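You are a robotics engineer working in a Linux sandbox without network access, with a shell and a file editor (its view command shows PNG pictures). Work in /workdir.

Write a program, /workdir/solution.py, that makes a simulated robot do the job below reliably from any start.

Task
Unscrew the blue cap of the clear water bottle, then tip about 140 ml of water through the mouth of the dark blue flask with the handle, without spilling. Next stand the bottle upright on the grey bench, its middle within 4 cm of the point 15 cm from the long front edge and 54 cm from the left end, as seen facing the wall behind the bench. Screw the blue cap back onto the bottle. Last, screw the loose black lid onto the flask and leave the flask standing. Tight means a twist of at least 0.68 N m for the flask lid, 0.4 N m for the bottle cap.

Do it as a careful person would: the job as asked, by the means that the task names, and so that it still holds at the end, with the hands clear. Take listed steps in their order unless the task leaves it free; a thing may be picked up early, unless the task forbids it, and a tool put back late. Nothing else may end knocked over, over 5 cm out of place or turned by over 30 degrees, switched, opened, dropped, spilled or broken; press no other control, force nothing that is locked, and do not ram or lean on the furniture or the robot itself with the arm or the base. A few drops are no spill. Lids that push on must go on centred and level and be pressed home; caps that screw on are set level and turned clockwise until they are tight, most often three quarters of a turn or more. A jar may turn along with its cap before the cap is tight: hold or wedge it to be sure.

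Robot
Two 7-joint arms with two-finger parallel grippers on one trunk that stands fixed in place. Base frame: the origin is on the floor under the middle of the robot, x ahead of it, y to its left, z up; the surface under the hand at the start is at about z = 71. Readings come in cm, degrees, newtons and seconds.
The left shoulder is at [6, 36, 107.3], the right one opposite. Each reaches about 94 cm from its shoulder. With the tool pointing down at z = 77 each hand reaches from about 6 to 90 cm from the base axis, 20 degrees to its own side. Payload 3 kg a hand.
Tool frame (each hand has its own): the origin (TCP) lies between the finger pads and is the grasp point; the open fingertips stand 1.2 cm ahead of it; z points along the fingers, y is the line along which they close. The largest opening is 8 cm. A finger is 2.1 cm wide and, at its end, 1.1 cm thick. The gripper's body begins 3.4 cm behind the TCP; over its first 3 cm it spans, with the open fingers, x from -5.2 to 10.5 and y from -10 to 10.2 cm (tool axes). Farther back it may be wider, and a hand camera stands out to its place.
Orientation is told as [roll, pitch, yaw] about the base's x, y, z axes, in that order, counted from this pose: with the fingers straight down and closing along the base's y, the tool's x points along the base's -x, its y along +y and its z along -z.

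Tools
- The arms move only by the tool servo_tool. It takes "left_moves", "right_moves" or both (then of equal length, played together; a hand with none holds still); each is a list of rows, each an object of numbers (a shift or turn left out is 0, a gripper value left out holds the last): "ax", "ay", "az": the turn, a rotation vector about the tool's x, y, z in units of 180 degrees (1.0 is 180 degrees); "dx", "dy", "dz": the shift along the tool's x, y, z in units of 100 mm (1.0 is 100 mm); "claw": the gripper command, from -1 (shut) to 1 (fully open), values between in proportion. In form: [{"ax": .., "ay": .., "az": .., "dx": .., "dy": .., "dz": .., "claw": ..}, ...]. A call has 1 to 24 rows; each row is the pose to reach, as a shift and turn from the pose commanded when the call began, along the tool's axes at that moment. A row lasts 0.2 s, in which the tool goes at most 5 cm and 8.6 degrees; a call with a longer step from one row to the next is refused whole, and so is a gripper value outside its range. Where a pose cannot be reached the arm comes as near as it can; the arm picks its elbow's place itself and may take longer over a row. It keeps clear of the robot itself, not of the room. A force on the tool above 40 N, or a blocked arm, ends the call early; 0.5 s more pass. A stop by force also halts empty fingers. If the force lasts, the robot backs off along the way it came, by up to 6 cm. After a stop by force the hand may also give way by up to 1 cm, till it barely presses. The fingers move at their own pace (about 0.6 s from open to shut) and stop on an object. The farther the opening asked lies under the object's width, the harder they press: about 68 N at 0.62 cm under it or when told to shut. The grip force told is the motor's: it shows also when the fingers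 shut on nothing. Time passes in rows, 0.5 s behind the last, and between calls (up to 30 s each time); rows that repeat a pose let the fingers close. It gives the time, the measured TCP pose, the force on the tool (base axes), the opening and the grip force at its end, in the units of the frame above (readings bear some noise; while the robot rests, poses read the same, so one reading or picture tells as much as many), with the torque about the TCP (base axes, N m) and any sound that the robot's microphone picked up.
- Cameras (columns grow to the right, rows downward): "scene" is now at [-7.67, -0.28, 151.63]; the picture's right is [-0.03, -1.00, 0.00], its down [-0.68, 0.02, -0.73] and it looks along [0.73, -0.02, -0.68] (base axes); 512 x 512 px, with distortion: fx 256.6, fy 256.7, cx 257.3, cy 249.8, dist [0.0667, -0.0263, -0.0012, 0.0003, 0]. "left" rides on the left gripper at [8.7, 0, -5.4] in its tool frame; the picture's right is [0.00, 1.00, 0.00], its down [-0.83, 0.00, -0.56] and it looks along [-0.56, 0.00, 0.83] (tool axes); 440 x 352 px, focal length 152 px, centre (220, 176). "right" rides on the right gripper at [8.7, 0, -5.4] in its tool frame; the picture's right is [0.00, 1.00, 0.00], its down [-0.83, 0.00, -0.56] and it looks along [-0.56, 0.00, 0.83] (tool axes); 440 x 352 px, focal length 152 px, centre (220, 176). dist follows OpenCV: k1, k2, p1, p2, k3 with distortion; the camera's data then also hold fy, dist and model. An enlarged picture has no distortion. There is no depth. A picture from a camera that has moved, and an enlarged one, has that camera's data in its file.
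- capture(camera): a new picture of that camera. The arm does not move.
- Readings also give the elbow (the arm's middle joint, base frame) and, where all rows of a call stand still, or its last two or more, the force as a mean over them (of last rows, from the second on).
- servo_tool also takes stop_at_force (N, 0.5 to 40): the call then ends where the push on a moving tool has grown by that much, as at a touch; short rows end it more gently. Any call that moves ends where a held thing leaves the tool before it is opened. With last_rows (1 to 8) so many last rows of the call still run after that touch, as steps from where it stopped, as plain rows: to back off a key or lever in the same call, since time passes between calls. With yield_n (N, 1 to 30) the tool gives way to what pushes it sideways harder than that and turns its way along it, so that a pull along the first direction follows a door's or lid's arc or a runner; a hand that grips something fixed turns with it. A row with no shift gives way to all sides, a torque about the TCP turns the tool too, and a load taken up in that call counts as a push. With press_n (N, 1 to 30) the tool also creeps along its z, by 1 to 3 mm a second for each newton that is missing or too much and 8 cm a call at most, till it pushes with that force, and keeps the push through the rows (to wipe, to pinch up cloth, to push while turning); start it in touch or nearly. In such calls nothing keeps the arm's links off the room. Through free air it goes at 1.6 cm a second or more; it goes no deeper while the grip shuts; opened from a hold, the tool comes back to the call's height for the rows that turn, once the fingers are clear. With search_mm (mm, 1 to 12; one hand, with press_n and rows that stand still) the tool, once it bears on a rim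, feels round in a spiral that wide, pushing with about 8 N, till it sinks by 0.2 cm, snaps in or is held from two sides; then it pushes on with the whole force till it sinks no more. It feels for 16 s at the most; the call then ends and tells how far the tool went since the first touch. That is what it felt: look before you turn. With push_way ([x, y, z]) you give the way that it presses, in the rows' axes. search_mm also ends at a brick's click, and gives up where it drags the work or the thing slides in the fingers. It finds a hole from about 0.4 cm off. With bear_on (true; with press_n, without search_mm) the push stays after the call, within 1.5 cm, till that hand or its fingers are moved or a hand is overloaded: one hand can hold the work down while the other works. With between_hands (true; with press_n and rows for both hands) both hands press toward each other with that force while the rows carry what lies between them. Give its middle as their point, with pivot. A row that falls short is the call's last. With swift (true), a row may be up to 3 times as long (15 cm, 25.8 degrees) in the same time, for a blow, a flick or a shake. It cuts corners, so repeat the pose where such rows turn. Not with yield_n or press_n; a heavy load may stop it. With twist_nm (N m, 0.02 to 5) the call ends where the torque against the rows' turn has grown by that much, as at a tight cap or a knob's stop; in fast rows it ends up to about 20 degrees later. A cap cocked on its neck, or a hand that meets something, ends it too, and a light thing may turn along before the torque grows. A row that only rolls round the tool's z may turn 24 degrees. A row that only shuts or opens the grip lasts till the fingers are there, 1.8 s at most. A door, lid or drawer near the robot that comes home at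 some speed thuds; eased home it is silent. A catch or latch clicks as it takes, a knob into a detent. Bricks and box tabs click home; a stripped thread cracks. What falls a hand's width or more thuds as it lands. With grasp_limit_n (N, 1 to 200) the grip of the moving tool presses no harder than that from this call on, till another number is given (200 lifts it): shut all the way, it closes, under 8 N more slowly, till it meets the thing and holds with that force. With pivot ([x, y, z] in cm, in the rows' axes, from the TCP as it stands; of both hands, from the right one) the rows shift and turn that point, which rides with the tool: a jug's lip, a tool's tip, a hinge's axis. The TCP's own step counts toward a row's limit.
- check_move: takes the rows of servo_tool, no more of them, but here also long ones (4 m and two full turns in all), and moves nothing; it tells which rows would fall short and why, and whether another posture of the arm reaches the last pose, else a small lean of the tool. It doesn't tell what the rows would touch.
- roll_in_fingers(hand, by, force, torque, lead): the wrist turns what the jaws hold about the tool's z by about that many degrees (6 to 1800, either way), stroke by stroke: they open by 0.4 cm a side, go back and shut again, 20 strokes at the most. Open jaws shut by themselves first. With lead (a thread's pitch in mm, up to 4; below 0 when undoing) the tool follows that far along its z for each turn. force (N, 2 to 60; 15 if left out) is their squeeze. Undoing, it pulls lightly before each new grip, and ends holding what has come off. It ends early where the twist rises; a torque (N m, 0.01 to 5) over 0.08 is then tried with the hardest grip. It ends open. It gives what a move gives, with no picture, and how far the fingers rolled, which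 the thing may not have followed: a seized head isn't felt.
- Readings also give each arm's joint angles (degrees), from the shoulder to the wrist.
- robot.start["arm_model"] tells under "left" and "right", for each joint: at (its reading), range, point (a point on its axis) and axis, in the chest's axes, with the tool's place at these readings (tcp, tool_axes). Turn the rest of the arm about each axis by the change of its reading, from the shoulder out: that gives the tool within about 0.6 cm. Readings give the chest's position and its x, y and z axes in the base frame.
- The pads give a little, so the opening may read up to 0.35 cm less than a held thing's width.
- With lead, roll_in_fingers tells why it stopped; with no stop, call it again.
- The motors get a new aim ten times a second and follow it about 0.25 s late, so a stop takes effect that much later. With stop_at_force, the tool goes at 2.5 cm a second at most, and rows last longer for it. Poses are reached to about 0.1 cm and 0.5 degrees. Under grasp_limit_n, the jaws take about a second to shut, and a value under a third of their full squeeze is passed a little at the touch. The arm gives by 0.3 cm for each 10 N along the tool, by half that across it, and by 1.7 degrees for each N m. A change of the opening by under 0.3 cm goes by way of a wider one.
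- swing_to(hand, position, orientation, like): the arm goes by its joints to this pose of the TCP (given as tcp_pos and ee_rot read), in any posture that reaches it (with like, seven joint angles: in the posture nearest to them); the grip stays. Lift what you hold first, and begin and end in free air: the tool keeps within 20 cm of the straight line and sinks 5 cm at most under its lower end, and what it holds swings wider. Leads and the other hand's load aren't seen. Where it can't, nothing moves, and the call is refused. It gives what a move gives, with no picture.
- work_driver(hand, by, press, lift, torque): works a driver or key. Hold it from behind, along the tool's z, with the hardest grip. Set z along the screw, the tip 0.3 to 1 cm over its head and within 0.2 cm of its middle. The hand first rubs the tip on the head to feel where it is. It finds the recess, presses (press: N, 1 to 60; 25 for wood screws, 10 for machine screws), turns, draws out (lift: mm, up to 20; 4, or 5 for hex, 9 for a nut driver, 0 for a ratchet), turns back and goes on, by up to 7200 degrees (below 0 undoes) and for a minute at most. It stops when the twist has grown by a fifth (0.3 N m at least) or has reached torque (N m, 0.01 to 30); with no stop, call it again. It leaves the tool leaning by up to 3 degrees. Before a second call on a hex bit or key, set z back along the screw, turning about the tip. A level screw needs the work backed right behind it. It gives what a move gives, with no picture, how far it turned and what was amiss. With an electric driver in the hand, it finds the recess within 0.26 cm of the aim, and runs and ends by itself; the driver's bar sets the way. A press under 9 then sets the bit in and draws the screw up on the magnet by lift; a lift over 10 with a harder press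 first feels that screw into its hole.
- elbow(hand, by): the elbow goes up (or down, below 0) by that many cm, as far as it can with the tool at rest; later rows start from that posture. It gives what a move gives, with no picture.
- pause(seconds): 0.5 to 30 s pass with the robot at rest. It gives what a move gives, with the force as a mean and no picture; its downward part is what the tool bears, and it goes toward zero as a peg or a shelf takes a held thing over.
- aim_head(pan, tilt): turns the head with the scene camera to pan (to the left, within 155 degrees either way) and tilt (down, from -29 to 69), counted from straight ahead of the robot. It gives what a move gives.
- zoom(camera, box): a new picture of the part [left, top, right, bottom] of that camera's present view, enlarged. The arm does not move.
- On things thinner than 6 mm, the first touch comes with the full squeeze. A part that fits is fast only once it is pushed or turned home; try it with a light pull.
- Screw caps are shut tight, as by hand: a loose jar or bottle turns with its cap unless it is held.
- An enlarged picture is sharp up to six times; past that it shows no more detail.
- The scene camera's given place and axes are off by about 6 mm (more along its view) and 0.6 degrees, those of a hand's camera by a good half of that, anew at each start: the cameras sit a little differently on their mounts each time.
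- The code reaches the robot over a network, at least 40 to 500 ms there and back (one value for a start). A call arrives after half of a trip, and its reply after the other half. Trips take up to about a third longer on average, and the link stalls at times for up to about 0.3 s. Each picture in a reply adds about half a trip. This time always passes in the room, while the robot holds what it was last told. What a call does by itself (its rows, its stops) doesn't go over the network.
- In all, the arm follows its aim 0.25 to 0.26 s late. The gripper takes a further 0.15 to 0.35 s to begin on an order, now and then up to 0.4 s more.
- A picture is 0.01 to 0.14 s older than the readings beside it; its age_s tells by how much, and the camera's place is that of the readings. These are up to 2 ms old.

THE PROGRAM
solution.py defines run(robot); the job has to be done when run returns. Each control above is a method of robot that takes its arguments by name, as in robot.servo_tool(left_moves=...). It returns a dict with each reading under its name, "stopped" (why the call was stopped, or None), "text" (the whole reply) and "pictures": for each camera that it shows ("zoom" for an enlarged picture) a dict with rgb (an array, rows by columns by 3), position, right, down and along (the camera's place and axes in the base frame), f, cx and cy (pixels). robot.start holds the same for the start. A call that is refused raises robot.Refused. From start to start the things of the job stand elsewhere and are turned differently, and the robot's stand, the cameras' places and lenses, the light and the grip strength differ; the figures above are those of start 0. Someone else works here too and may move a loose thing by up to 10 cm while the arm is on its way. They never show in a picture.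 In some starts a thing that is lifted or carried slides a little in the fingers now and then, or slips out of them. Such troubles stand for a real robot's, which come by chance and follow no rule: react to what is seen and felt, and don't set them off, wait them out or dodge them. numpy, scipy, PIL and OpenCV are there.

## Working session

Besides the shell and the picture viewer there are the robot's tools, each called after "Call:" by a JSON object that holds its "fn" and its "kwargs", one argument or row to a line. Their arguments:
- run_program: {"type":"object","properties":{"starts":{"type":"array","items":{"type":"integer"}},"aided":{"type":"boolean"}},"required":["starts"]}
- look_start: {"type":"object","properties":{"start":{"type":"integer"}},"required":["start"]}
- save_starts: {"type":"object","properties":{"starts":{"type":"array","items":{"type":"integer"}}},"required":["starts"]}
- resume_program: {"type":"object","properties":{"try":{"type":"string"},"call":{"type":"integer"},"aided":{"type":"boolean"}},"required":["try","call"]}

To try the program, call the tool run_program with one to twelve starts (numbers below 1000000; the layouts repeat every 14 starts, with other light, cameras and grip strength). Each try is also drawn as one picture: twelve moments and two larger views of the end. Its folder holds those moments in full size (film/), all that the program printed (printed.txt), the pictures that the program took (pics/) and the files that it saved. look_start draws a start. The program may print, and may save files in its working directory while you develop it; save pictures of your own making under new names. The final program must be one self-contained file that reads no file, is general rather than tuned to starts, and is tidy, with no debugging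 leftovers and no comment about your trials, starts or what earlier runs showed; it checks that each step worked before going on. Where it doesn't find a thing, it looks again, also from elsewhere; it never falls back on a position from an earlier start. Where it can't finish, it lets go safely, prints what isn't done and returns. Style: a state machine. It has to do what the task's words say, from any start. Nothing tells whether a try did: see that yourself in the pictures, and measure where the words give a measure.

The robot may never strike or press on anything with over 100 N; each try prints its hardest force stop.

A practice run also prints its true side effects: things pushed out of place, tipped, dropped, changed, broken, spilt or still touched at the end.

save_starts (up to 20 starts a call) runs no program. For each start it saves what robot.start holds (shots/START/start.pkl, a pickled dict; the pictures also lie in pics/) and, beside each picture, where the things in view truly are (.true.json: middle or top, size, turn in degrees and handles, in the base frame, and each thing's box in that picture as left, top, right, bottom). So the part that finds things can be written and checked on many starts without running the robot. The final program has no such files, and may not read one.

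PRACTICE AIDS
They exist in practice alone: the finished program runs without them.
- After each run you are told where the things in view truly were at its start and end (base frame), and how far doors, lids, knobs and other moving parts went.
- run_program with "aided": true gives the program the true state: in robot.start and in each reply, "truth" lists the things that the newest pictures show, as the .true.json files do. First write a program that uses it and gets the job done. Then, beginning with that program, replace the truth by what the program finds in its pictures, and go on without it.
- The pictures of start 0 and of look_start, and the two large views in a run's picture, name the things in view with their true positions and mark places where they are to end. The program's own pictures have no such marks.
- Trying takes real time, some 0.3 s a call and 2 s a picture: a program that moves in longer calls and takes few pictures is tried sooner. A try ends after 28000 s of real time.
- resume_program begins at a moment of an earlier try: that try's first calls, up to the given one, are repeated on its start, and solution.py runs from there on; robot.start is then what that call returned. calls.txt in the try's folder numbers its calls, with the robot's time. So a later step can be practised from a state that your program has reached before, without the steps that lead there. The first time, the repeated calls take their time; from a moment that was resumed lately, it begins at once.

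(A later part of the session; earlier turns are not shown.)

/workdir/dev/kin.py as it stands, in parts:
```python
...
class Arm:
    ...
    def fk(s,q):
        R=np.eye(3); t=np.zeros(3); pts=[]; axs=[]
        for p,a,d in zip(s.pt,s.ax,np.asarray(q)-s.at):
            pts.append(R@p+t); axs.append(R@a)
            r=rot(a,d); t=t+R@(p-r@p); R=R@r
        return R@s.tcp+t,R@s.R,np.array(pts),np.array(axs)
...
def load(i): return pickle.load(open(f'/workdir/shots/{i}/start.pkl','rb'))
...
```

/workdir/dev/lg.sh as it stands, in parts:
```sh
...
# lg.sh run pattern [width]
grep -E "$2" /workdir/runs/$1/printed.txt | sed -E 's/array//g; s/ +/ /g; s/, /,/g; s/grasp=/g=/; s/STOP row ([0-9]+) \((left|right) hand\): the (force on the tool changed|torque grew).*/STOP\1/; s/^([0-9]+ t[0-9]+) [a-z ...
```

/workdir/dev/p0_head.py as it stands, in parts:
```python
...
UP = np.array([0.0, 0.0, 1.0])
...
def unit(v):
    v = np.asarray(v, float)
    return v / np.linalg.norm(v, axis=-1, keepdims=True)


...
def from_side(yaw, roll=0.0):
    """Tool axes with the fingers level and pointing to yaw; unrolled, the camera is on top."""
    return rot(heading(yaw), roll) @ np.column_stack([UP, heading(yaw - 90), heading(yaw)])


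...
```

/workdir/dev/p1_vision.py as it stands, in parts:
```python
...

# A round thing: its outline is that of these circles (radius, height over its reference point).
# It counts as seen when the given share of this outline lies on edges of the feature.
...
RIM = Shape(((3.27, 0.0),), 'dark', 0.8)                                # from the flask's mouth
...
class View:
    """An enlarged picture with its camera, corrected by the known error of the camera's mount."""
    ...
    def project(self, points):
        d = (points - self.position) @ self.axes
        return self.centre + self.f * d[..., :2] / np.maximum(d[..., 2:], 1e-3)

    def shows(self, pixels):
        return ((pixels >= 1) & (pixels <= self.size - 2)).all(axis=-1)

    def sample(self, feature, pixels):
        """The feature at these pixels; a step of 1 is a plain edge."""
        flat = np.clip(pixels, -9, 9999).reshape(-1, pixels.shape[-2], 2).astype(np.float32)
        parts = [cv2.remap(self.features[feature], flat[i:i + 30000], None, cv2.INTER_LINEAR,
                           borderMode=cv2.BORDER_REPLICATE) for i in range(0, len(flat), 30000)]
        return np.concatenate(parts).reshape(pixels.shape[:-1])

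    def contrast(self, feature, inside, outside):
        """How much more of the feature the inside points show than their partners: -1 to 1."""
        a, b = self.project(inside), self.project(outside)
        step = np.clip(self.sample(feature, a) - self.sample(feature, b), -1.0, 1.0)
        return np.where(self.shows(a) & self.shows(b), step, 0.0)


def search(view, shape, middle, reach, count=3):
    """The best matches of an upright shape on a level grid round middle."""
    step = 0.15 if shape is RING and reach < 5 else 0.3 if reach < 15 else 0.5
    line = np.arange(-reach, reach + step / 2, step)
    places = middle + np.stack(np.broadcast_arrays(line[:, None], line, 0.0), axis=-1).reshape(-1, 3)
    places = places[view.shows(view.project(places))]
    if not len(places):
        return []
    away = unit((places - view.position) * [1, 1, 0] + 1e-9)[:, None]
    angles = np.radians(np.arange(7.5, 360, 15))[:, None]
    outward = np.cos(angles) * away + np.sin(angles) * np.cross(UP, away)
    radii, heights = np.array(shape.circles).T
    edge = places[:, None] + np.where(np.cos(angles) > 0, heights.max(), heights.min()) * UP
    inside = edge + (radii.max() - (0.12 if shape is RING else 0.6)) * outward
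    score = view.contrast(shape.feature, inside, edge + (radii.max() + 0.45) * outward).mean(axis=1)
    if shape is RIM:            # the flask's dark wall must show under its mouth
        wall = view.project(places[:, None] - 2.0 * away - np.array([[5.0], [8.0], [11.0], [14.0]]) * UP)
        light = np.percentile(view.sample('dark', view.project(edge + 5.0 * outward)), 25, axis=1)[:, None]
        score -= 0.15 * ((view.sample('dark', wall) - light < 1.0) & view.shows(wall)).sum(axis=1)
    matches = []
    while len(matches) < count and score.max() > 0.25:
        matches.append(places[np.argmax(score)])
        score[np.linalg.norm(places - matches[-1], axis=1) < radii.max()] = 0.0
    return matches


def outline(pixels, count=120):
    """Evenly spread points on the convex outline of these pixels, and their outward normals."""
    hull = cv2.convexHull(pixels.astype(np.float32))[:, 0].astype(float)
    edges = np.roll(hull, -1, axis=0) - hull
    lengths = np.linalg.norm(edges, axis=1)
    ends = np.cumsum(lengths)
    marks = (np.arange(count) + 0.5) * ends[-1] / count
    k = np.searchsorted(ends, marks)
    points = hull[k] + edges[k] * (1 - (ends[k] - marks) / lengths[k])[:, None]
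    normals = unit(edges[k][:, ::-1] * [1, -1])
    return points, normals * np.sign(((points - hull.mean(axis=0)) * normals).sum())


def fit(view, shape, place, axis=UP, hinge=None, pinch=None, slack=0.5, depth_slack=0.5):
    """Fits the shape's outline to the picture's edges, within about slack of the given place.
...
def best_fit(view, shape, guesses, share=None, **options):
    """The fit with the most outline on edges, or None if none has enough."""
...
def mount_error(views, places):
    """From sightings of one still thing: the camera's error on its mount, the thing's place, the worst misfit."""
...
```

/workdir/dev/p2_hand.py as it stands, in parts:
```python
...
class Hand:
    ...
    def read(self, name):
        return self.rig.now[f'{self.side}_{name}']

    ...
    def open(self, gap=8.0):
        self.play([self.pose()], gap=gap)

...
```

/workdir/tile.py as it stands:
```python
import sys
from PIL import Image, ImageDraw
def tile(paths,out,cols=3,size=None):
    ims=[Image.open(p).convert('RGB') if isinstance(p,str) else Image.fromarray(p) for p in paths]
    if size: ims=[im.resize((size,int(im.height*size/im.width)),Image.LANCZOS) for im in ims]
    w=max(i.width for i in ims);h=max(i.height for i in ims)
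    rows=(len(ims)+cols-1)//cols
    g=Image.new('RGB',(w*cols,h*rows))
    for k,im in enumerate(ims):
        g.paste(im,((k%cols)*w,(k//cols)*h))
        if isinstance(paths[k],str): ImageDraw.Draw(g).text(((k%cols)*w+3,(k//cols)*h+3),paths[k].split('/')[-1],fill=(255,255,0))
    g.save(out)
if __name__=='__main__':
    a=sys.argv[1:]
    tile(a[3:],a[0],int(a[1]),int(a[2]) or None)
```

```bash
cd /workdir && sed -n 196,212p runs/009_start100/printed.txt | sed -E 's/array//g; s/ +/ /g; s/, /,/g; s/STOP row ([0-9]+).*/STOP\1/; s/^([0-9]+ t[0-9]+) [a-z_>]*>([a-z_]+) /\1 \2 /' | cut -c1-170; ls runs/009_start100/pics | tr '\n' ' ' | sed 's/[0-9]*_zoom.json//g' | cut -c1-1500; sed -n 8,18p runs/009_start112/printed.txt | cut -c1-150; ls runs/009_start112/pics/*.png | head -20 | tr '\n' ' '
```

```text
 190 see lid (([ 53.91,-18.03,71.16]),0.85,'tilt 0.0') true [ 54. -17.9 71. ] yaw -90.0 tilt 0 ERR [-0.09 -0.13 0.16]
191 t349 reach_down R n6 stop_=8 [54.07,-18.13,77.76] yaw 150 lean 0.1 F [0.3,-0.9,0.2] Tz -0.01 gap 7.98 0.1 
 192 see lid (([ 53.9 ,-17.98,71.12]),0.83,'tilt 0.0') true [ 54. -17.9 71. ] yaw -90.0 tilt 0 ERR [-0.1 -0.08 0.12]
193 t352 reach_down R n5 stop_=8 [53.89,-17.87,73.0] yaw 151 lean 0.3 F [0.5,-1.0,0.3] Tz -0.01 gap 7.98 0.0 
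194 t353 reach_down R n3 stop_=8 [53.88,-17.97,73.25] yaw 151 lean 0.2 F [-0.8,-0.6,-0.7] Tz 0.01 gap 7.98 0.2 
195 t355 reach_down R n1 grasp=60.0 [53.89,-17.98,73.25] yaw 151 lean 0.2 F [0.06,-0.07,-0.06] Tz 0.0 gap 6.98 62.8 
 196 see lid (([ 54.21,-18.08,71.37]),0.59,'tilt 2.4') true [ 54. -18. 71.] yaw -90.0 tilt 0 ERR [ 0.21 -0.08 0.37]
197 t358 set_on R n8 [53.81,-18.01,99.53] yaw 151 lean 0.2 F [-0.4,0.6,-0.8] Tz 0.01 gap 6.98 62.7 
198 t361 set_on R n11 [49.31,-1.54,103.95] yaw 218 lean 0.3 F [0.0,-1.5,-0.9] Tz 0.02 gap 6.98 62.6 
 199 see flask NONE true [49.21 -1.6 88. ] yaw -93.0 tilt 1
 200 see flask (([49.31,-1.66,88.39]),0.86,'tilt 0.0') true [49.21 -1.6 88. ] yaw -93.0 tilt 1 ERR [ 0.1 -0.06 0.39]
 201 see flask NONE true [49.21 -1.6 88. ] yaw -93.0 tilt 1
 202 see flask (([49.69,-1.54,86.75]),0.86,'tilt 0.0') true [49.21 -1.6 88. ] yaw -93.0 tilt 1 ERR [ 0.48 0.06 -1.25]
Trying "set_lid" anew: the flask was not where it had been.
203 t365 set_on R n3 [48.57,-1.49,104.17] yaw 219 lean 0.1 F [-0.3,-0.6,-1.8] Tz -0.03 gap 6.98 63.1 
 204 see flask NONE true [49.21 -1.6 88. ] yaw -93.0 tilt 1
 205 see flask NONE true [49.21 -1.6 88. ] yaw -93.0 tilt 1
000_left.json 000_left.png 000_right.json 000_right.png 000_scene.json 000_scene.png 005_scene.json 005_scene.png  006_zoom.png  007_zoom.png  011_zoom.png  012_zoom.png  013_zoom.png  017_zoom.png  019_zoom.png  020_zoom.png  023_zoom.png  025_zoom.png  028_zoom.png  030_zoom.png  031_zoom.png  032_zoom.png  033_zoom.png  038_zoom.png  040_zoom.png  051_zoom.png  054_zoom.png  057_zoom.png  059_zoom.png  062_zoom.png  064_zoom.png  067_zoom.png  071_zoom.png  073_zoom.png  089_zoom.png  096_zoom.png  099_zoom.png  100_zoom.png  103_zoom.png  106_zoom.png  110_zoom.png  111_zoom.png  113_zoom.png  116_zoom.png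  120_zoom.png  121_zoom.png  123_zoom.png  125_zoom.png  127_zoom.png  129_zoom.png  132_zoom.png  134_zoom.png  147_zoom.png  150_zoom.png  154_zoom.png  155_zoom.png  157_zoom.png  164_zoom.png  165_zoom.png  167_zoom.png  174_zoom.png  175_zoom.png  177_zoom.png  194_zoom.png  201_zoom.png  202_zoom.png  204_zoom.png  205_zoom.png  208_zoom.png  211_zoom.png  213_zoom.png  215_zoom.png  217_zoom.png  220_zoom.png  222_zoom.png  225_zoom.png  227_zoom.png  232_zoom.png  235_zoom.png  236_zoom.png  237_zoom.png  238_zoom.png  240_zoom.png  241_zoom.png  242_zoom.png  246_zoom.png  249_zoom.png  250_zoom.png  251_zoom.png  253_zoom.png  254_zoom.png  255_zoom.png  257_zoom.png  258_zoom.png  259_zoom.png  262_zoom.png  263_zoom.png  264_zoom.png 
   bench_corner (array([47.24, 68.42, 71.  ]), 0.0)
11 t14 calibrate R n9  [44.91, -1.27, 109.99] yaw 41 lean 0.2 F [1.1, -0.2, 0.1] Tz 0.01 gap 8.01 0.2 
   12 see flask (array([50.51,  2.9 , 87.86]), 1.0, 'tilt 0.0') true [50.05  3.03 88.  ] yaw 13.0 tilt 0 ERR [ 0.46 -0.13 -0.14]
   13 see flask (array([50.51,  2.91, 87.87]), 1.0, 'tilt 0.0') true [50.05  3.03 88.  ] yaw 13.0 tilt 0 ERR [ 0.45 -0.12 -0.13]
14 t16 calibrate R n5  [45.86, -1.18, 99.89] yaw 42 lean 19.8 F [0.2, -0.4, 0.4] Tz 0.01 gap 8.01 0.0 
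   15 see flask (array([50.53,  3.03, 87.89]), 1.0, 'tilt 0.0') true [50.05  3.03 88.  ] yaw 13.0 tilt 0 ERR [ 0.48 -0.   -0.11]
16 t21 calibrate R n16  [48.44, 1.04, 100.09] yaw 132 lean 0.5 F [-0.3, 1.0, -0.8] Tz 0.01 gap 8.01 0.0 
   17 see flask (array([50.28,  3.42, 87.87]), 1.0, 'tilt 0.0') true [50.05  3.03 88.  ] yaw 13.0 tilt 0 ERR [ 0.23  0.39 -0.13]
18 t24 calibrate R n14  [48.08, 1.48, 100.03] yaw 221 lean 0.4 F [0.4, 0.5, 0.4] Tz 0.0 gap 8.01 0.0 
   19 see flask NONE true [50.05  3.03 88.  ] yaw 13.0 tilt 0
Trying "calibrate" anew: the flask's rim was not seen well.
runs/009_start112/pics/000_left.png runs/009_start112/pics/000_right.png runs/009_start112/pics/000_scene.png runs/009_start112/pics/005_scene.png runs/009_start112/pics/006_zoom.png runs/009_start112/pics/007_zoom.png runs/009_start112/pics/008_zoom.png runs/009_start112/pics/012_zoom.png runs/009_start112/pics/014_zoom.png runs/009_start112/pics/015_zoom.png runs/009_start112/pics/018_zoom.png runs/009_start112/pics/020_zoom.png runs/009_start112/pics/023_zoom.png runs/009_start112/pics/027_zoom.png runs/009_start112/pics/028_zoom.png runs/009_start112/pics/030_zoom.png runs/009_start112/pics/033_zoom.png runs/009_start112/pics/035_zoom.png runs/009_start112/pics/039_zoom.png runs/009_start112/pics/040_zoom.png 
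```

```bash
cd /workdir && sed -n 1,26p runs/009_start112/calls.txt | cut -c1-110; grep -n "zoom" runs/009_start100/calls.txt | sed -n '56,66p' | cut -c1-120; python3 tile.py /tmp/a.png 3 440 runs/009_start112/pics/020_zoom.png runs/009_start112/pics/023_zoom.png runs/009_start100/pics/232_zoom.png runs/009_start100/pics/235_zoom.png runs/009_start100/pics/103_zoom.png runs/009_start100/pics/099_zoom.png
```

```text
1 1.9 s servo_tool
2 3.9 s servo_tool
3 5.0 s aim_head
4 5.1 s capture
5 5.3 s zoom
6 7.0 s zoom
7 8.3 s zoom
8 10.5 s servo_tool
9 11.7 s servo_tool
10 11.8 s zoom
11 14.4 s servo_tool
12 14.5 s zoom
13 14.8 s zoom
14 16.5 s servo_tool
15 16.6 s zoom
16 20.6 s servo_tool
17 20.7 s zoom
18 24.2 s servo_tool
19 24.4 s zoom
20 27.9 s servo_tool
21 30.9 s servo_tool
22 31.0 s zoom
23 31.2 s zoom
24 33.0 s servo_tool
25 33.1 s zoom
26 37.0 s servo_tool
162:162 297.1 s zoom
168:168 309.6 s zoom
169:169 309.9 s zoom
171:171 313.0 s zoom
172:172 313.3 s zoom
174:174 316.4 s zoom
177:177 323.7 s zoom
179:179 326.5 s zoom
181:181 329.6 s zoom
183:183 332.7 s zoom
185:185 334.8 s zoom
```

View /tmp/a.png

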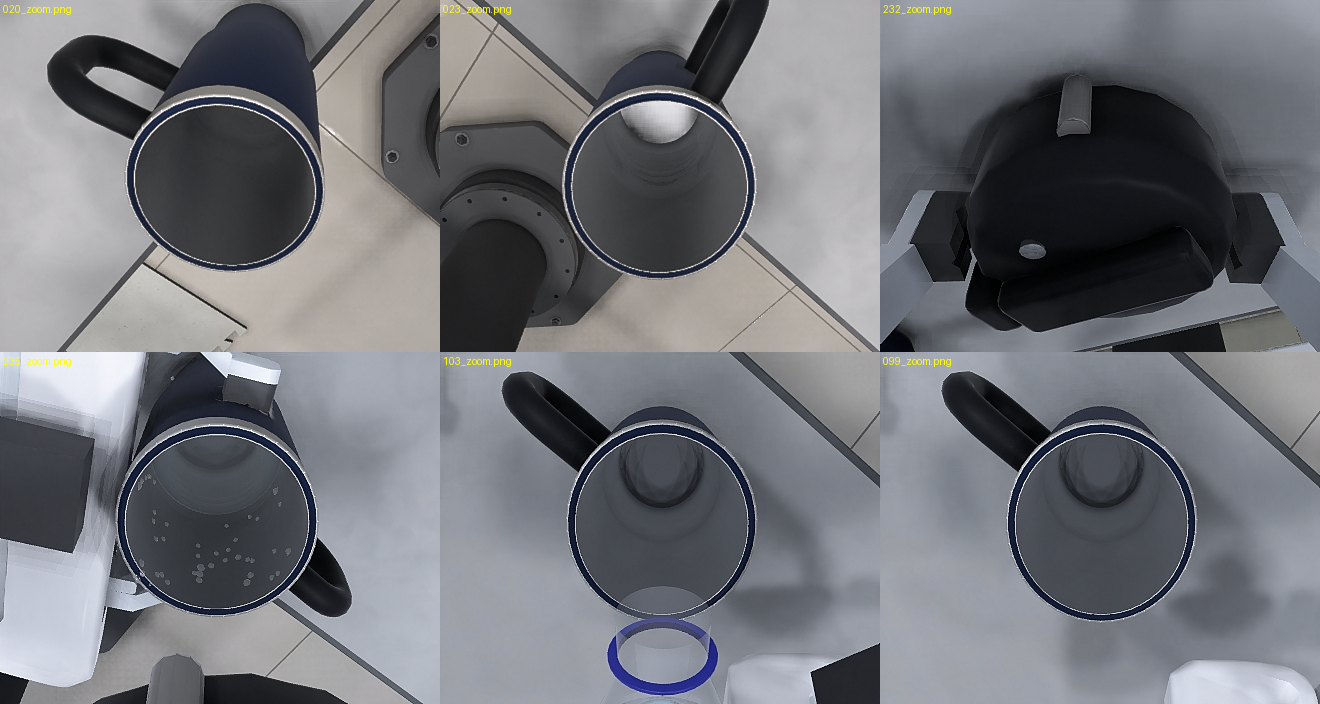

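```bash
cd /workdir && for r in 009_start100 009_start102 009_start106 009_start109; do echo == $r; grep -E "see lid|grasp=.*gap [67]\.[0-9]+ [56]|see cap" runs/$r/printed.txt | sed -E 's/array//g; s/ +/ /g; s/, /,/g; s/^([0-9]+ t[0-9]+) [a-z_>]*>([a-z_]+) /\1 \2 /; s/ F \[.*Tz [-0-9.]+//' | grep -v " L n" | cut -c1-140; done; grep -E "let_run|weigh" runs/009_start102/printed.txt | sed -E 's/.*(tilt [0-9.]+ F [^]]*\]).*/\1/'; cat runs/009_start100/pics/232_zoom.json | head -c 900
```

```text
== 009_start100
 11 see lid (([ 54.24,-17.76,70.01]),0.94,'tilt 0.0') true [ 54. -17.9 71. ] yaw -90.0 tilt 0 ERR [ 0.24 0.14 -0.99]
 28 see lid (([ 54.49,-17.92,69.63]),0.96,'tilt 0.0') true [ 54. -17.9 71. ] yaw -90.0 tilt 0 ERR [ 0.49 -0.02 -1.37]
 126 see cap (([ 58.06,19.62,101.3 ]),1.0,'tilt 1.6') true [ 58.2 19.7 101.3] yaw -33.0 tilt 0 ERR [-0.14 -0.08 0. ]
 128 see cap (([57.28,19.01,95.87]),1.0,'tilt 1.0') true [57.4 19. 95.8] yaw -32.0 tilt 1 ERR [-0.12 0.01 0.07]
 135 see cap (([ 57.3,18.9,101.1]),1.0,'tilt 2.3') true [ 57.4 18.9 101.1] yaw -32.0 tilt 1 ERR [-0.1 0. -0. ]
 137 see cap (([57.27,19.11,95.75]),1.0,'tilt 0.6') true [57.4 19.2 95.7] yaw -32.0 tilt 1 ERR [-0.13 -0.09 0.05]
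 144 see cap (([ 57.26,19.21,100.92]),0.99,'tilt 2.7') true [ 57.4 19.2 101. ] yaw -32.0 tilt 1 ERR [-0.14 0.01 -0.08]
 146 see cap (([57.24,19.2 ,95.98]),1.0,'tilt 0.4') true [57.4 19.2 96. ] yaw -32.0 tilt 0 ERR [-0.16 0. -0.02]
 187 see lid (([ 54.01,-18.01,71.13]),0.88,'tilt 0.0') true [ 54. -17.9 71. ] yaw -90.0 tilt 0 ERR [ 0.01 -0.11 0.13]
 190 see lid (([ 53.91,-18.03,71.16]),0.85,'tilt 0.0') true [ 54. -17.9 71. ] yaw -90.0 tilt 0 ERR [-0.09 -0.13 0.16]
 192 see lid (([ 53.9 ,-17.98,71.12]),0.83,'tilt 0.0') true [ 54. -17.9 71. ] yaw -90.0 tilt 0 ERR [-0.1 -0.08 0.12]
195 t355 reach_down R n1 grasp=60.0 [53.89,-17.98,73.25] yaw 151 lean 0.2 gap 6.98 62.8 
 196 see lid (([ 54.21,-18.08,71.37]),0.59,'tilt 2.4') true [ 54. -18. 71.] yaw -90.0 tilt 0 ERR [ 0.21 -0.08 0.37]
== 009_start102
 7 see lid (([ 50.54,-14.16,71.65]),0.97,'tilt 0.0') 
 24 see lid (([ 49.91,-13.98,72.52]),0.93,'tilt 0.0') true [ 49. -12.9 71. ] yaw -90.0 tilt 0 ERR [ 0.91 -1.08 1.52]
 104 see cap (([ 53.02,25.22,101.61]),1.0,'tilt 0.5') true [ 53. 25.2 101.5] yaw 95.0 tilt 0 ERR [0.02 0.02 0.11]
 106 see cap (([52.65,24.55,96.05]),1.0,'tilt 0.4') true [52.7 24.6 96. ] yaw 95.0 tilt 0 ERR [-0.05 -0.05 0.05]
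 146 see lid (([ 49.08,-12.95,71.17]),0.9,'tilt 0.0') true [ 49. -12.9 71. ] yaw -90.0 tilt 0 ERR [ 0.08 -0.05 0.17]
 150 see lid (([ 48.99,-12.95,71.18]),0.82,'tilt 0.0') true [ 49. -12.9 71. ] yaw -90.0 tilt 0 ERR [-0.01 -0.05 0.18]
 152 see lid (([ 48.96,-12.89,71.18]),0.82,'tilt 0.0') true [ 49. -12.9 71. ] yaw -90.0 tilt 0 ERR [-0.04 0.01 0.18]
155 t287 reach_down R n1 grasp=60.0 [48.97,-12.77,73.17] yaw 148 lean 0.1 gap 6.75 59.4 
 156 see lid (([ 48.88,-12.61,71.13]),0.65,'tilt 0.6') true [ 49. -12.7 71.1] yaw -87.0 tilt 0 ERR [-0.12 0.09 0.03]
 165 see lid (([ 46.07,2.89,101.94]),0.72,'tilt 0.5') true [ 46. 3. 101.9] yaw -11.0 tilt 0 ERR [ 0.07 -0.11 0.04]
 167 see lid (([44.1 ,3.71,90.13]),0.61,'tilt 1.2') true [44.1 3.8 90. ] yaw -12.0 tilt 0 ERR [ 0. -0.09 0.13]
170 t306 screw_down R n1 grasp=200.0 [44.33,3.85,90.62] yaw 224 lean 0.1 gap 6.76 57.9 
176 t320 grip_anew R n1 grasp=200.0 [44.19,3.87,90.31] yaw 136 lean 0.1 gap 6.8 67.9 
 184 see lid (([44.38,3.92,88.24]),0.88,'tilt 0.0') true [44.1 3.9 88.1] yaw 3.0 tilt 0 ERR [0.28 0.02 0.14]
== 009_start106
 7 see lid (([ 58.62,-12.16,70.72]),0.95,'tilt 0.0') 
 44 see lid (([ 58.47,-12.12,70.9 ]),0.92,'tilt 0.0') true [ 59. -12.9 71. ] yaw -90.0 tilt 0 ERR [-0.53 0.78 -0.1 ]
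 148 see cap (([ 60.89,22.78,101.27]),0.98,'tilt 0.2') true [ 60.8 22.7 101.3] yaw 62.0 tilt 0 ERR [ 0.09 0.08 -0.03]
 150 see cap (([60.86,23.61,95.86]),0.99,'tilt 0.9') true [60.8 23.6 95.9] yaw 62.0 tilt 1 ERR [ 0.06 0.01 -0.04]
 157 see cap (([ 60.68,23.22,101.46]),0.98,'tilt 0.4') true [ 60.7 23.2 101.5] yaw 63.0 tilt 0 ERR [-0.02 0.02 -0.04]
 159 see cap (([61.13,23.28,96.27]),0.98,'tilt 0.8') true [61.1 23.3 96.3] yaw 62.0 tilt 1 ERR [ 0.03 -0.02 -0.03]
 206 see lid (([ 59.09,-12.98,71.05]),0.88,'tilt 0.0') true [ 59. -12.9 71. ] yaw -90.0 tilt 0 ERR [ 0.09 -0.08 0.05]
 209 see lid (([ 59.08,-12.97,71.09]),0.81,'tilt 0.0') true [ 59. -12.9 71. ] yaw -90.0 tilt 0 ERR [ 0.08 -0.07 0.09]
 211 see lid (([ 58.99,-12.97,71.05]),0.82,'tilt 0.0') true [ 59. -12.9 71. ] yaw -90.0 tilt 0 ERR [-0.01 -0.07 0.05]
214 t478 reach_down R n1 grasp=60.0 [58.94,-13.0,73.13] yaw 154 lean 0.2 gap 7.04 59.9 
 215 see lid (([ 59.28,-13.1 ,71.33]),0.55,'tilt 2.9') true [ 58.9 -13. 71.1] yaw -89.0 tilt 0 ERR [ 0.38 -0.1 0.23]
 219 see lid (([ 53.92,3.17,102.01]),0.62,'tilt 1.2') true [ 54. 3.3 102.1] yaw -20.0 tilt 5 ERR [-0.08 -0.13 -0.09]
 221 see lid NONE true [54. 3.6 90.2] yaw -20.0 tilt 4
224 t496 screw_down R n1 grasp=200.0 [53.89,3.69,90.27] yaw 219 lean 0.9 gap 6.82 58.8 
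248 t528 grip_anew R n1 grasp=200.0 [53.9,3.41,90.22] yaw 129 lean 0.2 gap 6.98 60.3 
 258 see lid (([53.91,3.55,88.4 ]),0.87,'tilt 0.0') true [53.8 3.4 88.4] yaw 42.0 tilt 1 ERR [ 0.11 0.15 -0. ]
== 009_start109
 7 see lid (([ 55.23,-18.26,71.53]),0.95,'tilt 0.0') true [ 54. -17.9 71. ] yaw -90.0 tilt 0 ERR [ 1.23 -0.36 0.53]
 37 see lid (([ 54.4,-18. ,72.6]),0.96,'tilt 0.0') true [ 54. -17.9 71. ] yaw -90.0 tilt 0 ERR [ 0.4 -0.1 1.6]
 117 see cap (([ 57.54,19.97,101.04]),1.0,'tilt 1.2') true [ 57.5 19.9 101.2] yaw -137.0 tilt 0 ERR [ 0.04 0.07 -0.16]
 119 see cap (([56.8 ,19.17,95.72]),1.0,'tilt 0.3') true [56.8 19.1 95.9] yaw -137.0 tilt 0 ERR [-0. 0.07 -0.18]
 126 see cap (([ 56.93,19.37,101.09]),1.0,'tilt 0.6') true [ 56.9 19.3 101.2] yaw -138.0 tilt 0 ERR [ 0.03 0.07 -0.11]
 128 see cap (([56.9 ,19.09,95.72]),1.0,'tilt 0.8') true [56.9 19. 95.9] yaw -137.0 tilt 0 ERR [-0. 0.09 -0.18]
 135 see cap (([ 57.04,19.25,101.1 ]),1.0,'tilt 0.4') true [ 57. 19.2 101.2] yaw -138.0 tilt 1 ERR [ 0.04 0.05 -0.1 ]
 137 see cap (([56.93,18.98,95.7 ]),1.0,'tilt 0.6') true [56.9 18.9 95.9] yaw -138.0 tilt 0 ERR [ 0.03 0.08 -0.2 ]
 144 see cap (([ 57.07,19.24,101.2 ]),1.0,'tilt 0.5') true [ 57. 19.2 101.3] yaw -138.0 tilt 0 ERR [ 0.07 0.04 -0.1 ]
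 146 see cap (([56.78,18.8 ,95.61]),1.0,'tilt 0.9') true [56.8 18.7 95.8] yaw -137.0 tilt 1 ERR [-0.02 0.1 -0.19]
 153 see cap (([ 56.94,19.15,101.07]),1.0,'tilt 0.6') true [ 56.9 19.1 101.2] yaw -138.0 tilt 1 ERR [ 0.04 0.05 -0.13]
 155 see cap (([56.97,18.96,95.76]),1.0,'tilt 1.1') true [57. 18.9 95.9] yaw -138.0 tilt 1 ERR [-0.03 0.06 -0.14]
 192 see lid (([ 54.11,-17.91,70.89]),0.87,'tilt 0.0') true [ 54. -17.9 71. ] yaw -90.0 tilt 0 ERR [ 0.11 -0.01 -0.11]
 195 see lid (([ 53.96,-17.93,70.95]),0.82,'tilt 0.0') true [ 54. -17.9 71. ] yaw -90.0 tilt 0 ERR [-0.04 -0.03 -0.05]
 197 see lid (([ 53.97,-17.9 ,70.93]),0.83,'tilt 0.0') true [ 54. -17.9 71. ] yaw -90.0 tilt 0 ERR [-0.03 -0. -0.07]
200 t382 reach_down R n1 grasp=60.0 [53.98,-17.89,72.9] yaw 161 lean 0.3 gap 7.15 65.8 
 201 see lid (([ 54.35,-17.89,71.21]),0.59,'tilt 2.5') true [ 54. -17.9 71.1] yaw -90.0 tilt 0 ERR [0.35 0.01 0.11]
 205 see lid (([ 47.44,-1.54,101.68]),0.72,'tilt 1.3') true [ 47.5 -1.4 101.8] yaw -31.0 tilt 1 ERR [-0.06 -0.14 -0.12]
 207 see lid (([47.58,-1.35,90.05]),0.56,'tilt 3.7') true [47.5 -1.4 90.2] yaw -31.0 tilt 1 ERR [ 0.08 0.05 -0.15]
210 t398 screw_down R n1 grasp=200.0 [47.33,-1.33,90.34] yaw 220 lean 2.2 gap 7.15 65.3 
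216 t413 grip_anew R n1 grasp=200.0 [47.42,-1.49,90.08] yaw 130 lean 0.1 gap 7.14 66.4 
 225 see lid (([47.6 ,-1.15,87.95]),0.82,'tilt 0.0') true [47.4 -1.3 88.1] yaw -17.0 tilt 0 ERR [ 0.2 0.15 -0.15]
tilt 0.0 F [0.01, 0.02, -2.62]
tilt 83.5 F [0.2, -0.8, -2.8]
tilt 88.6 F [-0.05, 0.06, -2.45]
tilt 90.8 F [-0.01, 0.01, -2.18]
tilt 92.9 F [0.06, 0.07, -1.63]
tilt 94.1 F [0.0, -0.25, -1.14]
tilt 77.7 F [0.3, 0.4, -1.8]
tilt 77.7 F [0.0, -0.06, -1.16]
{"position": [61.39, -22.29, 78.56], "right": [-0.4932, -0.8699, 0.0019], "down": [-0.7175, 0.4081, 0.5645], "along": [-0.4918, 0.2771, -0.8255], "f": 356.9, "cx": 218.8, "cy": 82.1, "age_s": 0.042}
```

```bash
cd /workdir/dev && cat > set9.py <<'EOF'
# replay set from run 009: picture, mount, shape, truth, left pose
import re,glob,json,pickle,numpy as np
out=[]
for d in sorted(glob.glob('/workdir/runs/009_*')):
    zooms=[int(l.split()[0]) for l in open(d+'/calls.txt') if 'zoom' in l]
    pics=sorted(glob.glob(d+'/pics/*_zoom.png'))
    assert len(zooms)==len(pics),(d,len(zooms),len(pics))
    P=dict(zip(zooms,pics)); mount=np.zeros(6); left=None; who=''; right=None
    for l in open(d+'/printed.txt'):
        m=re.search(r'mount_error \(array\(\[(.*?)\]',l)
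        if m: mount=None
        m=re.match(r'\d+ t\d+ (\S+) L n.*?\[(.*?)\] az (\S+) tilt (\S+).* gap (\S+) (\S+)',l)
        if m: left=dict(p=json.loads('['+m[2]+']'),az=float(m[3]),tilt=float(m[4]),gap=float(m[5]),force=float(m[6])); who=m[1]
        m=re.match(r'\d+ t\d+ (\S+) R n.*?\[(.*?)\] yaw (\S+) lean (\S+).* gap (\S+) (\S+)',l)
        if m: right=dict(p=json.loads('['+m[2]+']'),yaw=float(m[3]),lean=float(m[4]),gap=float(m[5]),force=float(m[6])); who=m[1]
        m=re.match(r'\s+(\d+) see ([a-z ]+?) (NONE|\(array\(\[(.*?)\]\), ([\d.]+)).*true \[(.*?)\] yaw (\S+) tilt (\d+)',l)
        if m:
            out.append(dict(run=d[-3:],n=int(m[1]),pic=P[int(m[1])],name=m[2],old=None if m[3]=='NONE' else np.array(json.loads('['+m[4]+']')),share=m[5],true=np.array(list(map(float,m[6].split()))),yaw=float(m[7]),tilt=int(m[8]),left=left,right=right,who=who,calibrated=mount is None))
pickle.dump(out,open('set9.pkl','wb')); print(len(out))
import collections; print(collections.Counter((o['name'],o['old'] is None) for o in out))
EOF
python3 set9.py; grep -h mount_error /workdir/runs/009*/printed.txt | cut -c1-200; python3 - <<'EOF'
import kin,numpy as np
np.set_printoptions(precision=1,suppress=True)
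s=kin.load(0); A=kin.Arm(s,'right'); p,R,pts,ax=A.fk(A.at); print(p,pts,ax,A.rng,sep='\n')
EOF
```

```text
   mount_error (array([-0.07, -0.04,  0.  , -0.  ,  0.  , -0.  ]), array([51.54, -0.39, 88.14]), 0.6230943204152257)
   mount_error (array([ 0.14,  0.02, -0.45, -0.  ,  0.01,  0.  ]), array([51.44,  4.31, 88.21]), 0.5891475843215869)
   mount_error (array([-0.34, -0.01,  0.13, -0.  , -0.  , -0.  ]), array([78.01,  2.74, 88.04]), 0.6662956399547523)
   mount_error (array([ 0.1 ,  0.04,  0.27,  0.  , -0.  , -0.  ]), array([60.65, 10.43, 88.02]), 0.37250193978114887)
   mount_error (array([-0.36, -0.16, -0.8 ,  0.  ,  0.  , -0.  ]), array([48.31, -3.87, 88.01]), 0.5620826112677368)
[ 63.7 -22.5 116.2]
[[  6.  -36.  107.3]
 [  6.  -36.  107.3]
 [  9.  -35.6 138.7]
 [ 17.  -33.6 137.9]
 [ 55.1 -24.5 136.9]
 [ 55.1 -24.5 136.9]
 [ 63.7 -22.5 126.2]]
[[ 0.   0.   1. ]
 [-0.1  1.   0. ]
 [ 0.1  0.   1. ]
 [-0.2  1.   0. ]
 [ 0.9  0.2 -0.2]
 [-0.2  1.   0. ]
 [-0.   0.  -1. ]]
[[-164.  164.]
 [ -99.   99.]
 [-164.  164.]
 [   6.  174.]
 [-164.  164.]
 [ -33.  179.]
 [-209.  119.]]Traceback (most recent call last):
  File "/workdir/dev/set9.py", line 18, in <module>
    out.append(dict(run=d[-3:],n=int(m[1]),pic=P[int(m[1])],name=m[2],old=None if m[3]=='NONE' else np.array(json.loads('['+m[4]+']')),share=m[5],true=np.array(list(map(float,m[6].split()))),yaw=float(m[7]),tilt=int(m[8]),left=left,right=right,who=who,calibrated=mount is None))
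                                                                                                             ~~~~~~~~~~^^^^^^^^^^^^^^
    return _default_decoder.decode(s)
           ~~~~~~~~~~~~~~~~~~~~~~~^^^
    obj, end = self.raw_decode(s, idx=_w(s, 0).end())
               ~~~~~~~~~~~~~~~^^^^^^^^^^^^^^^^^^^^^^^
    obj, end = self.scan_once(s, idx)
               ~~~~~~~~~~~~~~^^^^^^^^
json.decoder.JSONDecodeError: Expecting ',' delimiter: line 1 column 4 (char 3)
```

```bash
cd /workdir/dev && sed -i "s/np.array(json.loads('\['+m\[4\]+'\]'))/np.array(list(map(float,m[4].split(','))))/" set9.py && python3 set9.py && cat > t9.py <<'EOF'
import sys,pickle,json,cv2,numpy as np
G={}; exec(''.join(open(f).read() for f in ('p0_head.py','p1_vision.py')),G); globals().update(G)
np.set_printoptions(precision=2,suppress=True,legacy='1.25')
S=pickle.load(open('set9.pkl','rb'))
def view(o,mount=None):
    p=json.load(open(o['pic'][:-3]+'json')); p['rgb']=cv2.imread(o['pic'])[...,::-1]
    return View(p,(M.get(o['run'],np.zeros(6)) if o['calibrated'] else np.zeros(6)) if mount is None else mount)
def close(o):
    p=json.load(open(o['pic'][:-3]+'json')); return p['position'][0]>15 and p['position'][1]<45
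M={}
for run in ('100','102','103','106','109'):
    c=[o for o in S if o['run']==run and o['who']=='calibrate' and not o['calibrated']][-4:]
    M[run]=mount_error([view(o) for o in c],[o['old'] for o in c])[0]
EOF
cat > t9a.py <<'EOF'
exec(open('t9.py').read())
rng=np.random.default_rng(0); n=0
for o in S:
    if o['name']!='flask' or not close(o): continue
    v=view(o)
    if v.f<250: continue
    near=o['true']+rng.normal(0,.5,3)*[1,1,.2]
    f=best_fit(v,RIM,search(v,RIM,near,2.5),share=0.5); n+=1
    if f is None or f.share<.9 or (o['calibrated'] and np.abs(f.place-o['true']).max()>.3): print(o['run'],o['n'],o['who'],o['pic'][-12:],f and (f.place-o['true'],round(f.share,2)))
print(n)
EOF
python3 t9a.py
```

```text
354
Counter({('flask', False): 147, ('bottle', False): 65, ('open bottle', False): 49, ('lid', False): 32, ('flask', True): 31, ('cap', False): 22, ('open bottle', True): 7, ('lid', True): 1})
100 204 set_lid>set_on 240_zoom.png None
100 212 set_lid>set_on 249_zoom.png None
100 220 set_lid>set_on 257_zoom.png None
100 224 set_lid>set_on 262_zoom.png None
102 19 calibrate 023_zoom.png None
102 159 set_lid>set_on 189_zoom.png None
102 161 set_lid>set_on 191_zoom.png None
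106 204 hold_flask>reach_in 242_zoom.png None
112 19 calibrate 023_zoom.png None
112 29 calibrate 035_zoom.png None
112 39 calibrate 048_zoom.png None
112 49 calibrate 060_zoom.png None
112 59 calibrate 073_zoom.png None
112 69 calibrate 085_zoom.png None
152
```

```bash
cd /workdir/dev && python3 - <<'EOF'
s=open('p1_vision.py').read()
a=s.index('def search('); b=s.index('def outline(')
s=s[:a]+'''def search(view, shape, middle, reach, plane=np.eye(3)[:2], axis=UP):
    """The best few matches of a shape on a grid round middle, in the plane of two given ways."""
    step = 0.15 if reach < 6 else 0.25 if reach < 15 else 0.5
    line = np.arange(-reach, reach + step / 2, step)
    places = middle + np.stack(np.meshgrid(line, line), axis=-1).reshape(-1, 2) @ plane
    places = places[view.shows(view.project(places))]
    if not len(places):
        return []
    away = unit(np.cross(axis, np.cross(places - view.position, axis)) + 1e-9)[:, None]
    angles = np.radians(np.arange(7.5, 360, 15))[:, None]
    outward = np.cos(angles) * away + np.sin(angles) * np.cross(axis, away)
    radii, heights = np.array(shape.circles).T
    edge = places[:, None] + np.where(np.cos(angles) > 0, heights.max(), heights.min()) * axis + radii.max() * outward
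    score = np.max([view.contrast(shape.feature, edge - inset * outward, edge + 0.45 * outward)
                    for inset in shape.insets], axis=0).mean(axis=1)
    if shape is RIM:            # the flask's dark wall must show under its mouth
        wall = view.project(places[:, None] - 2.0 * away - np.array([[5.0], [8.0], [11.0], [14.0]]) * UP)
        light = np.percentile(view.sample('dark', view.project(edge + 1.7 * outward)), 25, axis=1)[:, None]
        steep = np.linalg.norm((places - view.position)[:, :2], axis=1) < 0.4 * (view.position[2] - middle[2])
        score -= 0.15 * ((view.sample('dark', wall) - light < 1.0) & view.shows(wall)).sum(axis=1) * ~steep
    matches = []
    while len(matches) < 3 and score.max() > 0.25:
        matches.append(places[np.argmax(score)])
        score[np.linalg.norm(places - matches[-1], axis=1) < radii.max()] = 0.0
    return matches


'''+s[b:]
a=s.index('# A round thing'); b=s.index('Fit = ')
s=s[:a]+'''# A round thing: its outline is that of these circles (radius, height over its reference point), and
# it shows its feature at one of these insets from the outline. It counts as seen when the given
# share of the outline lies on edges of the feature.
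Shape = namedtuple('Shape', 'circles feature insets share')
RIM = Shape(((3.27, 0.0),), 'dark', (0.15, 0.6), 0.8)                           # from the flask's mouth
LID = Shape(((3.48, 0.0), (3.48, 1.8), (3.07, 2.62)), 'dark', (0.6,), 0.6)      # from the lid's foot
CAP = Shape(((1.63, -1.33), (1.63, -0.1), (1.54, 0.0)), 'blue', (0.6,), 0.7)    # from the cap's top
CAPPED = Shape(((1.62, -1.85),) + CAP.circles, 'blue', (0.6,), 0.75)            # the cap and the ring
RING = Shape(((1.63, -0.06), (1.63, 0.06)), 'blue', (0.12,), 0.7)               # the ring on the open neck

'''+s[b:]
open('p1_vision.py','w').write(s)
EOF
time python3 t9a.py
cat > t9b.py <<'EOF'
exec(open('t9.py').read())
rng=np.random.default_rng(0); n=0
for o in S:
    if o['name']!='open bottle' or o['tilt']>5: continue
    v=view(o); L=o['left']; R=from_side(L['az'])
    near=o['true']+rng.normal(0,.3,3)*[1,1,.2]
    g=search(v,RING,near,2.5)
    f=best_fit(v,RING,g,share=0.5); f2=best_fit(v,RING,g,share=0.5,pinch=R[:,1]); f3=best_fit(v,RING,g,share=0.5,pinch=R[:,1],depth_slack=0.05)
    print(o['run'],o['n'],o['who'][-8:],o['pic'][-12:-9],'gap',L['gap'],'yaw',o['right']['yaw'],*[(x and (x.place-o['true'],round(x.share,2))) for x in (f,f2,f3)])
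EOF
python3 t9b.py | sed 's/array//g'
```

```text
100 201 set_lid>set_on 237_zoom.png None
100 220 set_lid>set_on 257_zoom.png None
102 159 set_lid>set_on 189_zoom.png None
102 161 set_lid>set_on 191_zoom.png None
102 164 set_lid>set_on 194_zoom.png None
106 218 set_lid>set_on 257_zoom.png None
152
100 71 crew_cap 089 gap 6.03 yaw 21.0 (([ 0.26, -0.01, -0.41]), 0.88) (([-0.07, -0.1 ,  0.12]), 1.0) (([-0.04, -0.09,  0.08]), 1.0)
100 119 le>watch 147 gap 8.03 yaw 47.0 (([ 0.08,  0.  , -0.  ]), 1.0) (([ 0.06, -0.02,  0.03]), 1.0) (([ 0.06, -0.02,  0.04]), 1.0)
100 122 d_bottle 150 gap 5.94 yaw 47.0 (([ 0.26,  0.18, -0.38]), 1.0) (([ 0.07, -0.02,  0.02]), 1.0) (([ 0.09,  0.01, -0.03]), 1.0)
100 125 p>set_on 154 gap 5.94 yaw 227.0 (([-0.31, -0.29, -0.47]), 0.81) (([-0.02, -0.06,  0.1 ]), 0.98) (([-0.04, -0.08,  0.05]), 0.98)
100 134 p>set_on 164 gap 5.94 yaw 227.0 (([-0.3 , -0.2 , -0.28]), 0.86) (([-0.11, -0.06,  0.07]), 0.98) (([-0.13, -0.08,  0.02]), 0.98)
100 143 p>set_on 174 gap 5.94 yaw 227.0 (([-0.3 , -0.2 , -0.23]), 0.83) (([-0.11, -0.06,  0.08]), 0.96) (([-0.13, -0.08,  0.04]), 0.96)
102 67 crew_cap 083 gap 6.0 yaw 25.0 (([ 0.46,  0.13, -0.38]), 0.84) (([0.13, 0.01, 0.22]), 1.0) (([0.19, 0.04, 0.1 ]), 1.0)
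102 97 le>watch 120 gap 7.95 yaw 52.0 (([0.1 , 0.08, 0.04]), 1.0) (([0.09, 0.07, 0.07]), 1.0) (([0.1 , 0.07, 0.05]), 1.0)
102 100 d_bottle 123 gap 5.95 yaw 52.0 (([ 0.15,  0.14, -0.16]), 0.98) (([ 0.05, -0.02,  0.12]), 1.0) (([0.09, 0.04, 0.03]), 1.0)
102 103 p>set_on 127 gap 5.95 yaw 232.0 (([-0.2 , -0.29, -0.21]), 0.92) (([-0.03, -0.13,  0.12]), 0.98) (([-0.05, -0.15,  0.09]), 0.98)
106 92 crew_cap 115 gap 5.99 yaw 32.0 (([ 0.38,  0.29, -0.33]), 1.0) (([ 0.13,  0.14, -0.  ]), 1.0) (([ 0.14,  0.15, -0.02]), 1.0)
106 142 le>watch 174 gap 8.0 yaw 47.0 (([ 0.06,  0.18, -0.06]), 1.0) (([ 0.07,  0.18, -0.08]), 1.0) (([ 0.04,  0.16, -0.03]), 1.0)
106 145 d_bottle 177 gap 5.91 yaw 47.0 (([ 0.31,  0.3 , -0.42]), 1.0) (([ 0.13,  0.1 , -0.07]), 1.0) (([0.08, 0.05, 0.01]), 1.0)
106 147 p>set_on 180 gap 5.91 yaw 112.0 (([-0.02,  0.35, -0.3 ]), 0.98) (([ 0.07,  0.11, -0.03]), 0.99) (([0.09, 0.04, 0.05]), 0.99)
106 156 p>set_on 190 gap 5.91 yaw 113.0 (([ 0.1 ,  0.09, -0.11]), 1.0) (([ 0.16, -0.09,  0.12]), 0.99) (([ 0.15, -0.05,  0.08]), 0.99)
109 80 crew_cap 099 gap 6.12 yaw 23.0 (([ 0.34,  0.18, -0.66]), 0.89) (([ 0.04,  0.07, -0.14]), 1.0) (([-0.04,  0.04, -0.01]), 1.0)
109 110 le>watch 136 gap 8.0 yaw 47.0 (([ 0.08,  0.13, -0.23]), 1.0) (([ 0.08,  0.13, -0.22]), 1.0) (([ 0.01,  0.05, -0.08]), 1.0)
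109 113 d_bottle 139 gap 6.08 yaw 47.0 (([ 0.37,  0.38, -0.69]), 0.98) (([ 0.14,  0.16, -0.22]), 1.0) (([ 0.05,  0.07, -0.06]), 1.0)
109 116 p>set_on 143 gap 6.08 yaw 227.0 (([-0.17, -0.08, -0.45]), 0.97) (([ 0.01,  0.07, -0.14]), 0.99) (([ 0.05,  0.12, -0.05]), 0.99)
109 125 p>set_on 153 gap 6.08 yaw 227.0 (([-0.13, -0.16, -0.53]), 0.98) (([ 0.04, -0.  , -0.16]), 0.98) (([ 0.06,  0.02, -0.11]), 0.98)
109 134 p>set_on 163 gap 6.08 yaw 227.0 (([-0.1 , -0.27, -0.42]), 0.97) (([ 0.05, -0.14, -0.13]), 0.98) (([ 0.1 , -0.08, -0.01]), 0.99)
109 143 p>set_on 173 gap 6.08 yaw 227.0 (([-0.11, -0.31, -0.52]), 0.98) (([ 0.07, -0.13, -0.14]), 0.98) (([ 0.09, -0.1 , -0.07]), 0.98)
109 152 p>set_on 183 gap 6.08 yaw 227.0 (([-0.03, -0.21, -0.38]), 0.97) (([ 0.09, -0.09, -0.15]), 0.98) (([ 0.14, -0.04, -0.03]), 0.98)
real	0m19.642s
user	0m19.088s
sys	0m0.736s
```

```bash
cd /workdir/dev && cat > t9c.py <<'EOF'
exec(open('t9.py').read())
ims=[]
for o in S:
    if (o['run'],o['n']) in (('100',201),('102',159),('106',218)):
        v=view(o); near=o['true']+[.2,-.2,0]
        g=search(v,RIM,near,2.5); print(o['run'],[x-o['true'] for x in g],[(lambda f:(f.place-o['true'],f.share))(fit(v,RIM,x)) for x in g+[near]])
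        im=cv2.imread(o['pic']); im=cv2.resize(im,None,fx=1.0,fy=1.0); ims.append(im)
cv2.imwrite('/tmp/a.png',np.hstack(ims))
EOF
python3 t9c.py
```

```text
100 [array([1.15, 0.75, 0.  ]), array([-0.65, -2.25,  0.  ]), array([-2.3 ,  2.25,  0.  ])] [(array([1.32, 0.63, 0.08]), 0.2), (array([-0.88, -2.1 ,  0.23]), 0.10833333333333334), (array([-2.3 ,  2.25,  0.  ]), 0.0), (array([ 0.07, -0.09,  0.22]), 1.0)]
102 [array([1. , 0.9, 0. ]), array([-1.1 , -2.55,  0.  ]), array([-2.3 ,  1.65,  0.  ])] [(array([1.24, 0.98, 0.49]), 0.24166666666666667), (array([-1.11, -2.45,  0.22]), 0.13333333333333333), (array([-2.3 ,  1.65,  0.  ]), 0.0), (array([ 0.07, -0.11,  0.25]), 1.0)]
106 [array([1.3, 0.9, 0. ]), array([-0.65, -2.25,  0.  ]), array([-2.3 ,  1.95,  0.  ])] [(array([1.37, 0.98, 0.19]), 0.23333333333333334), (array([-0.63, -2.34, -0.09]), 0.10833333333333334), (array([-2.3 ,  1.95,  0.  ]), 0.0), (array([ 0.09, -0.04,  0.08]), 1.0)]
```

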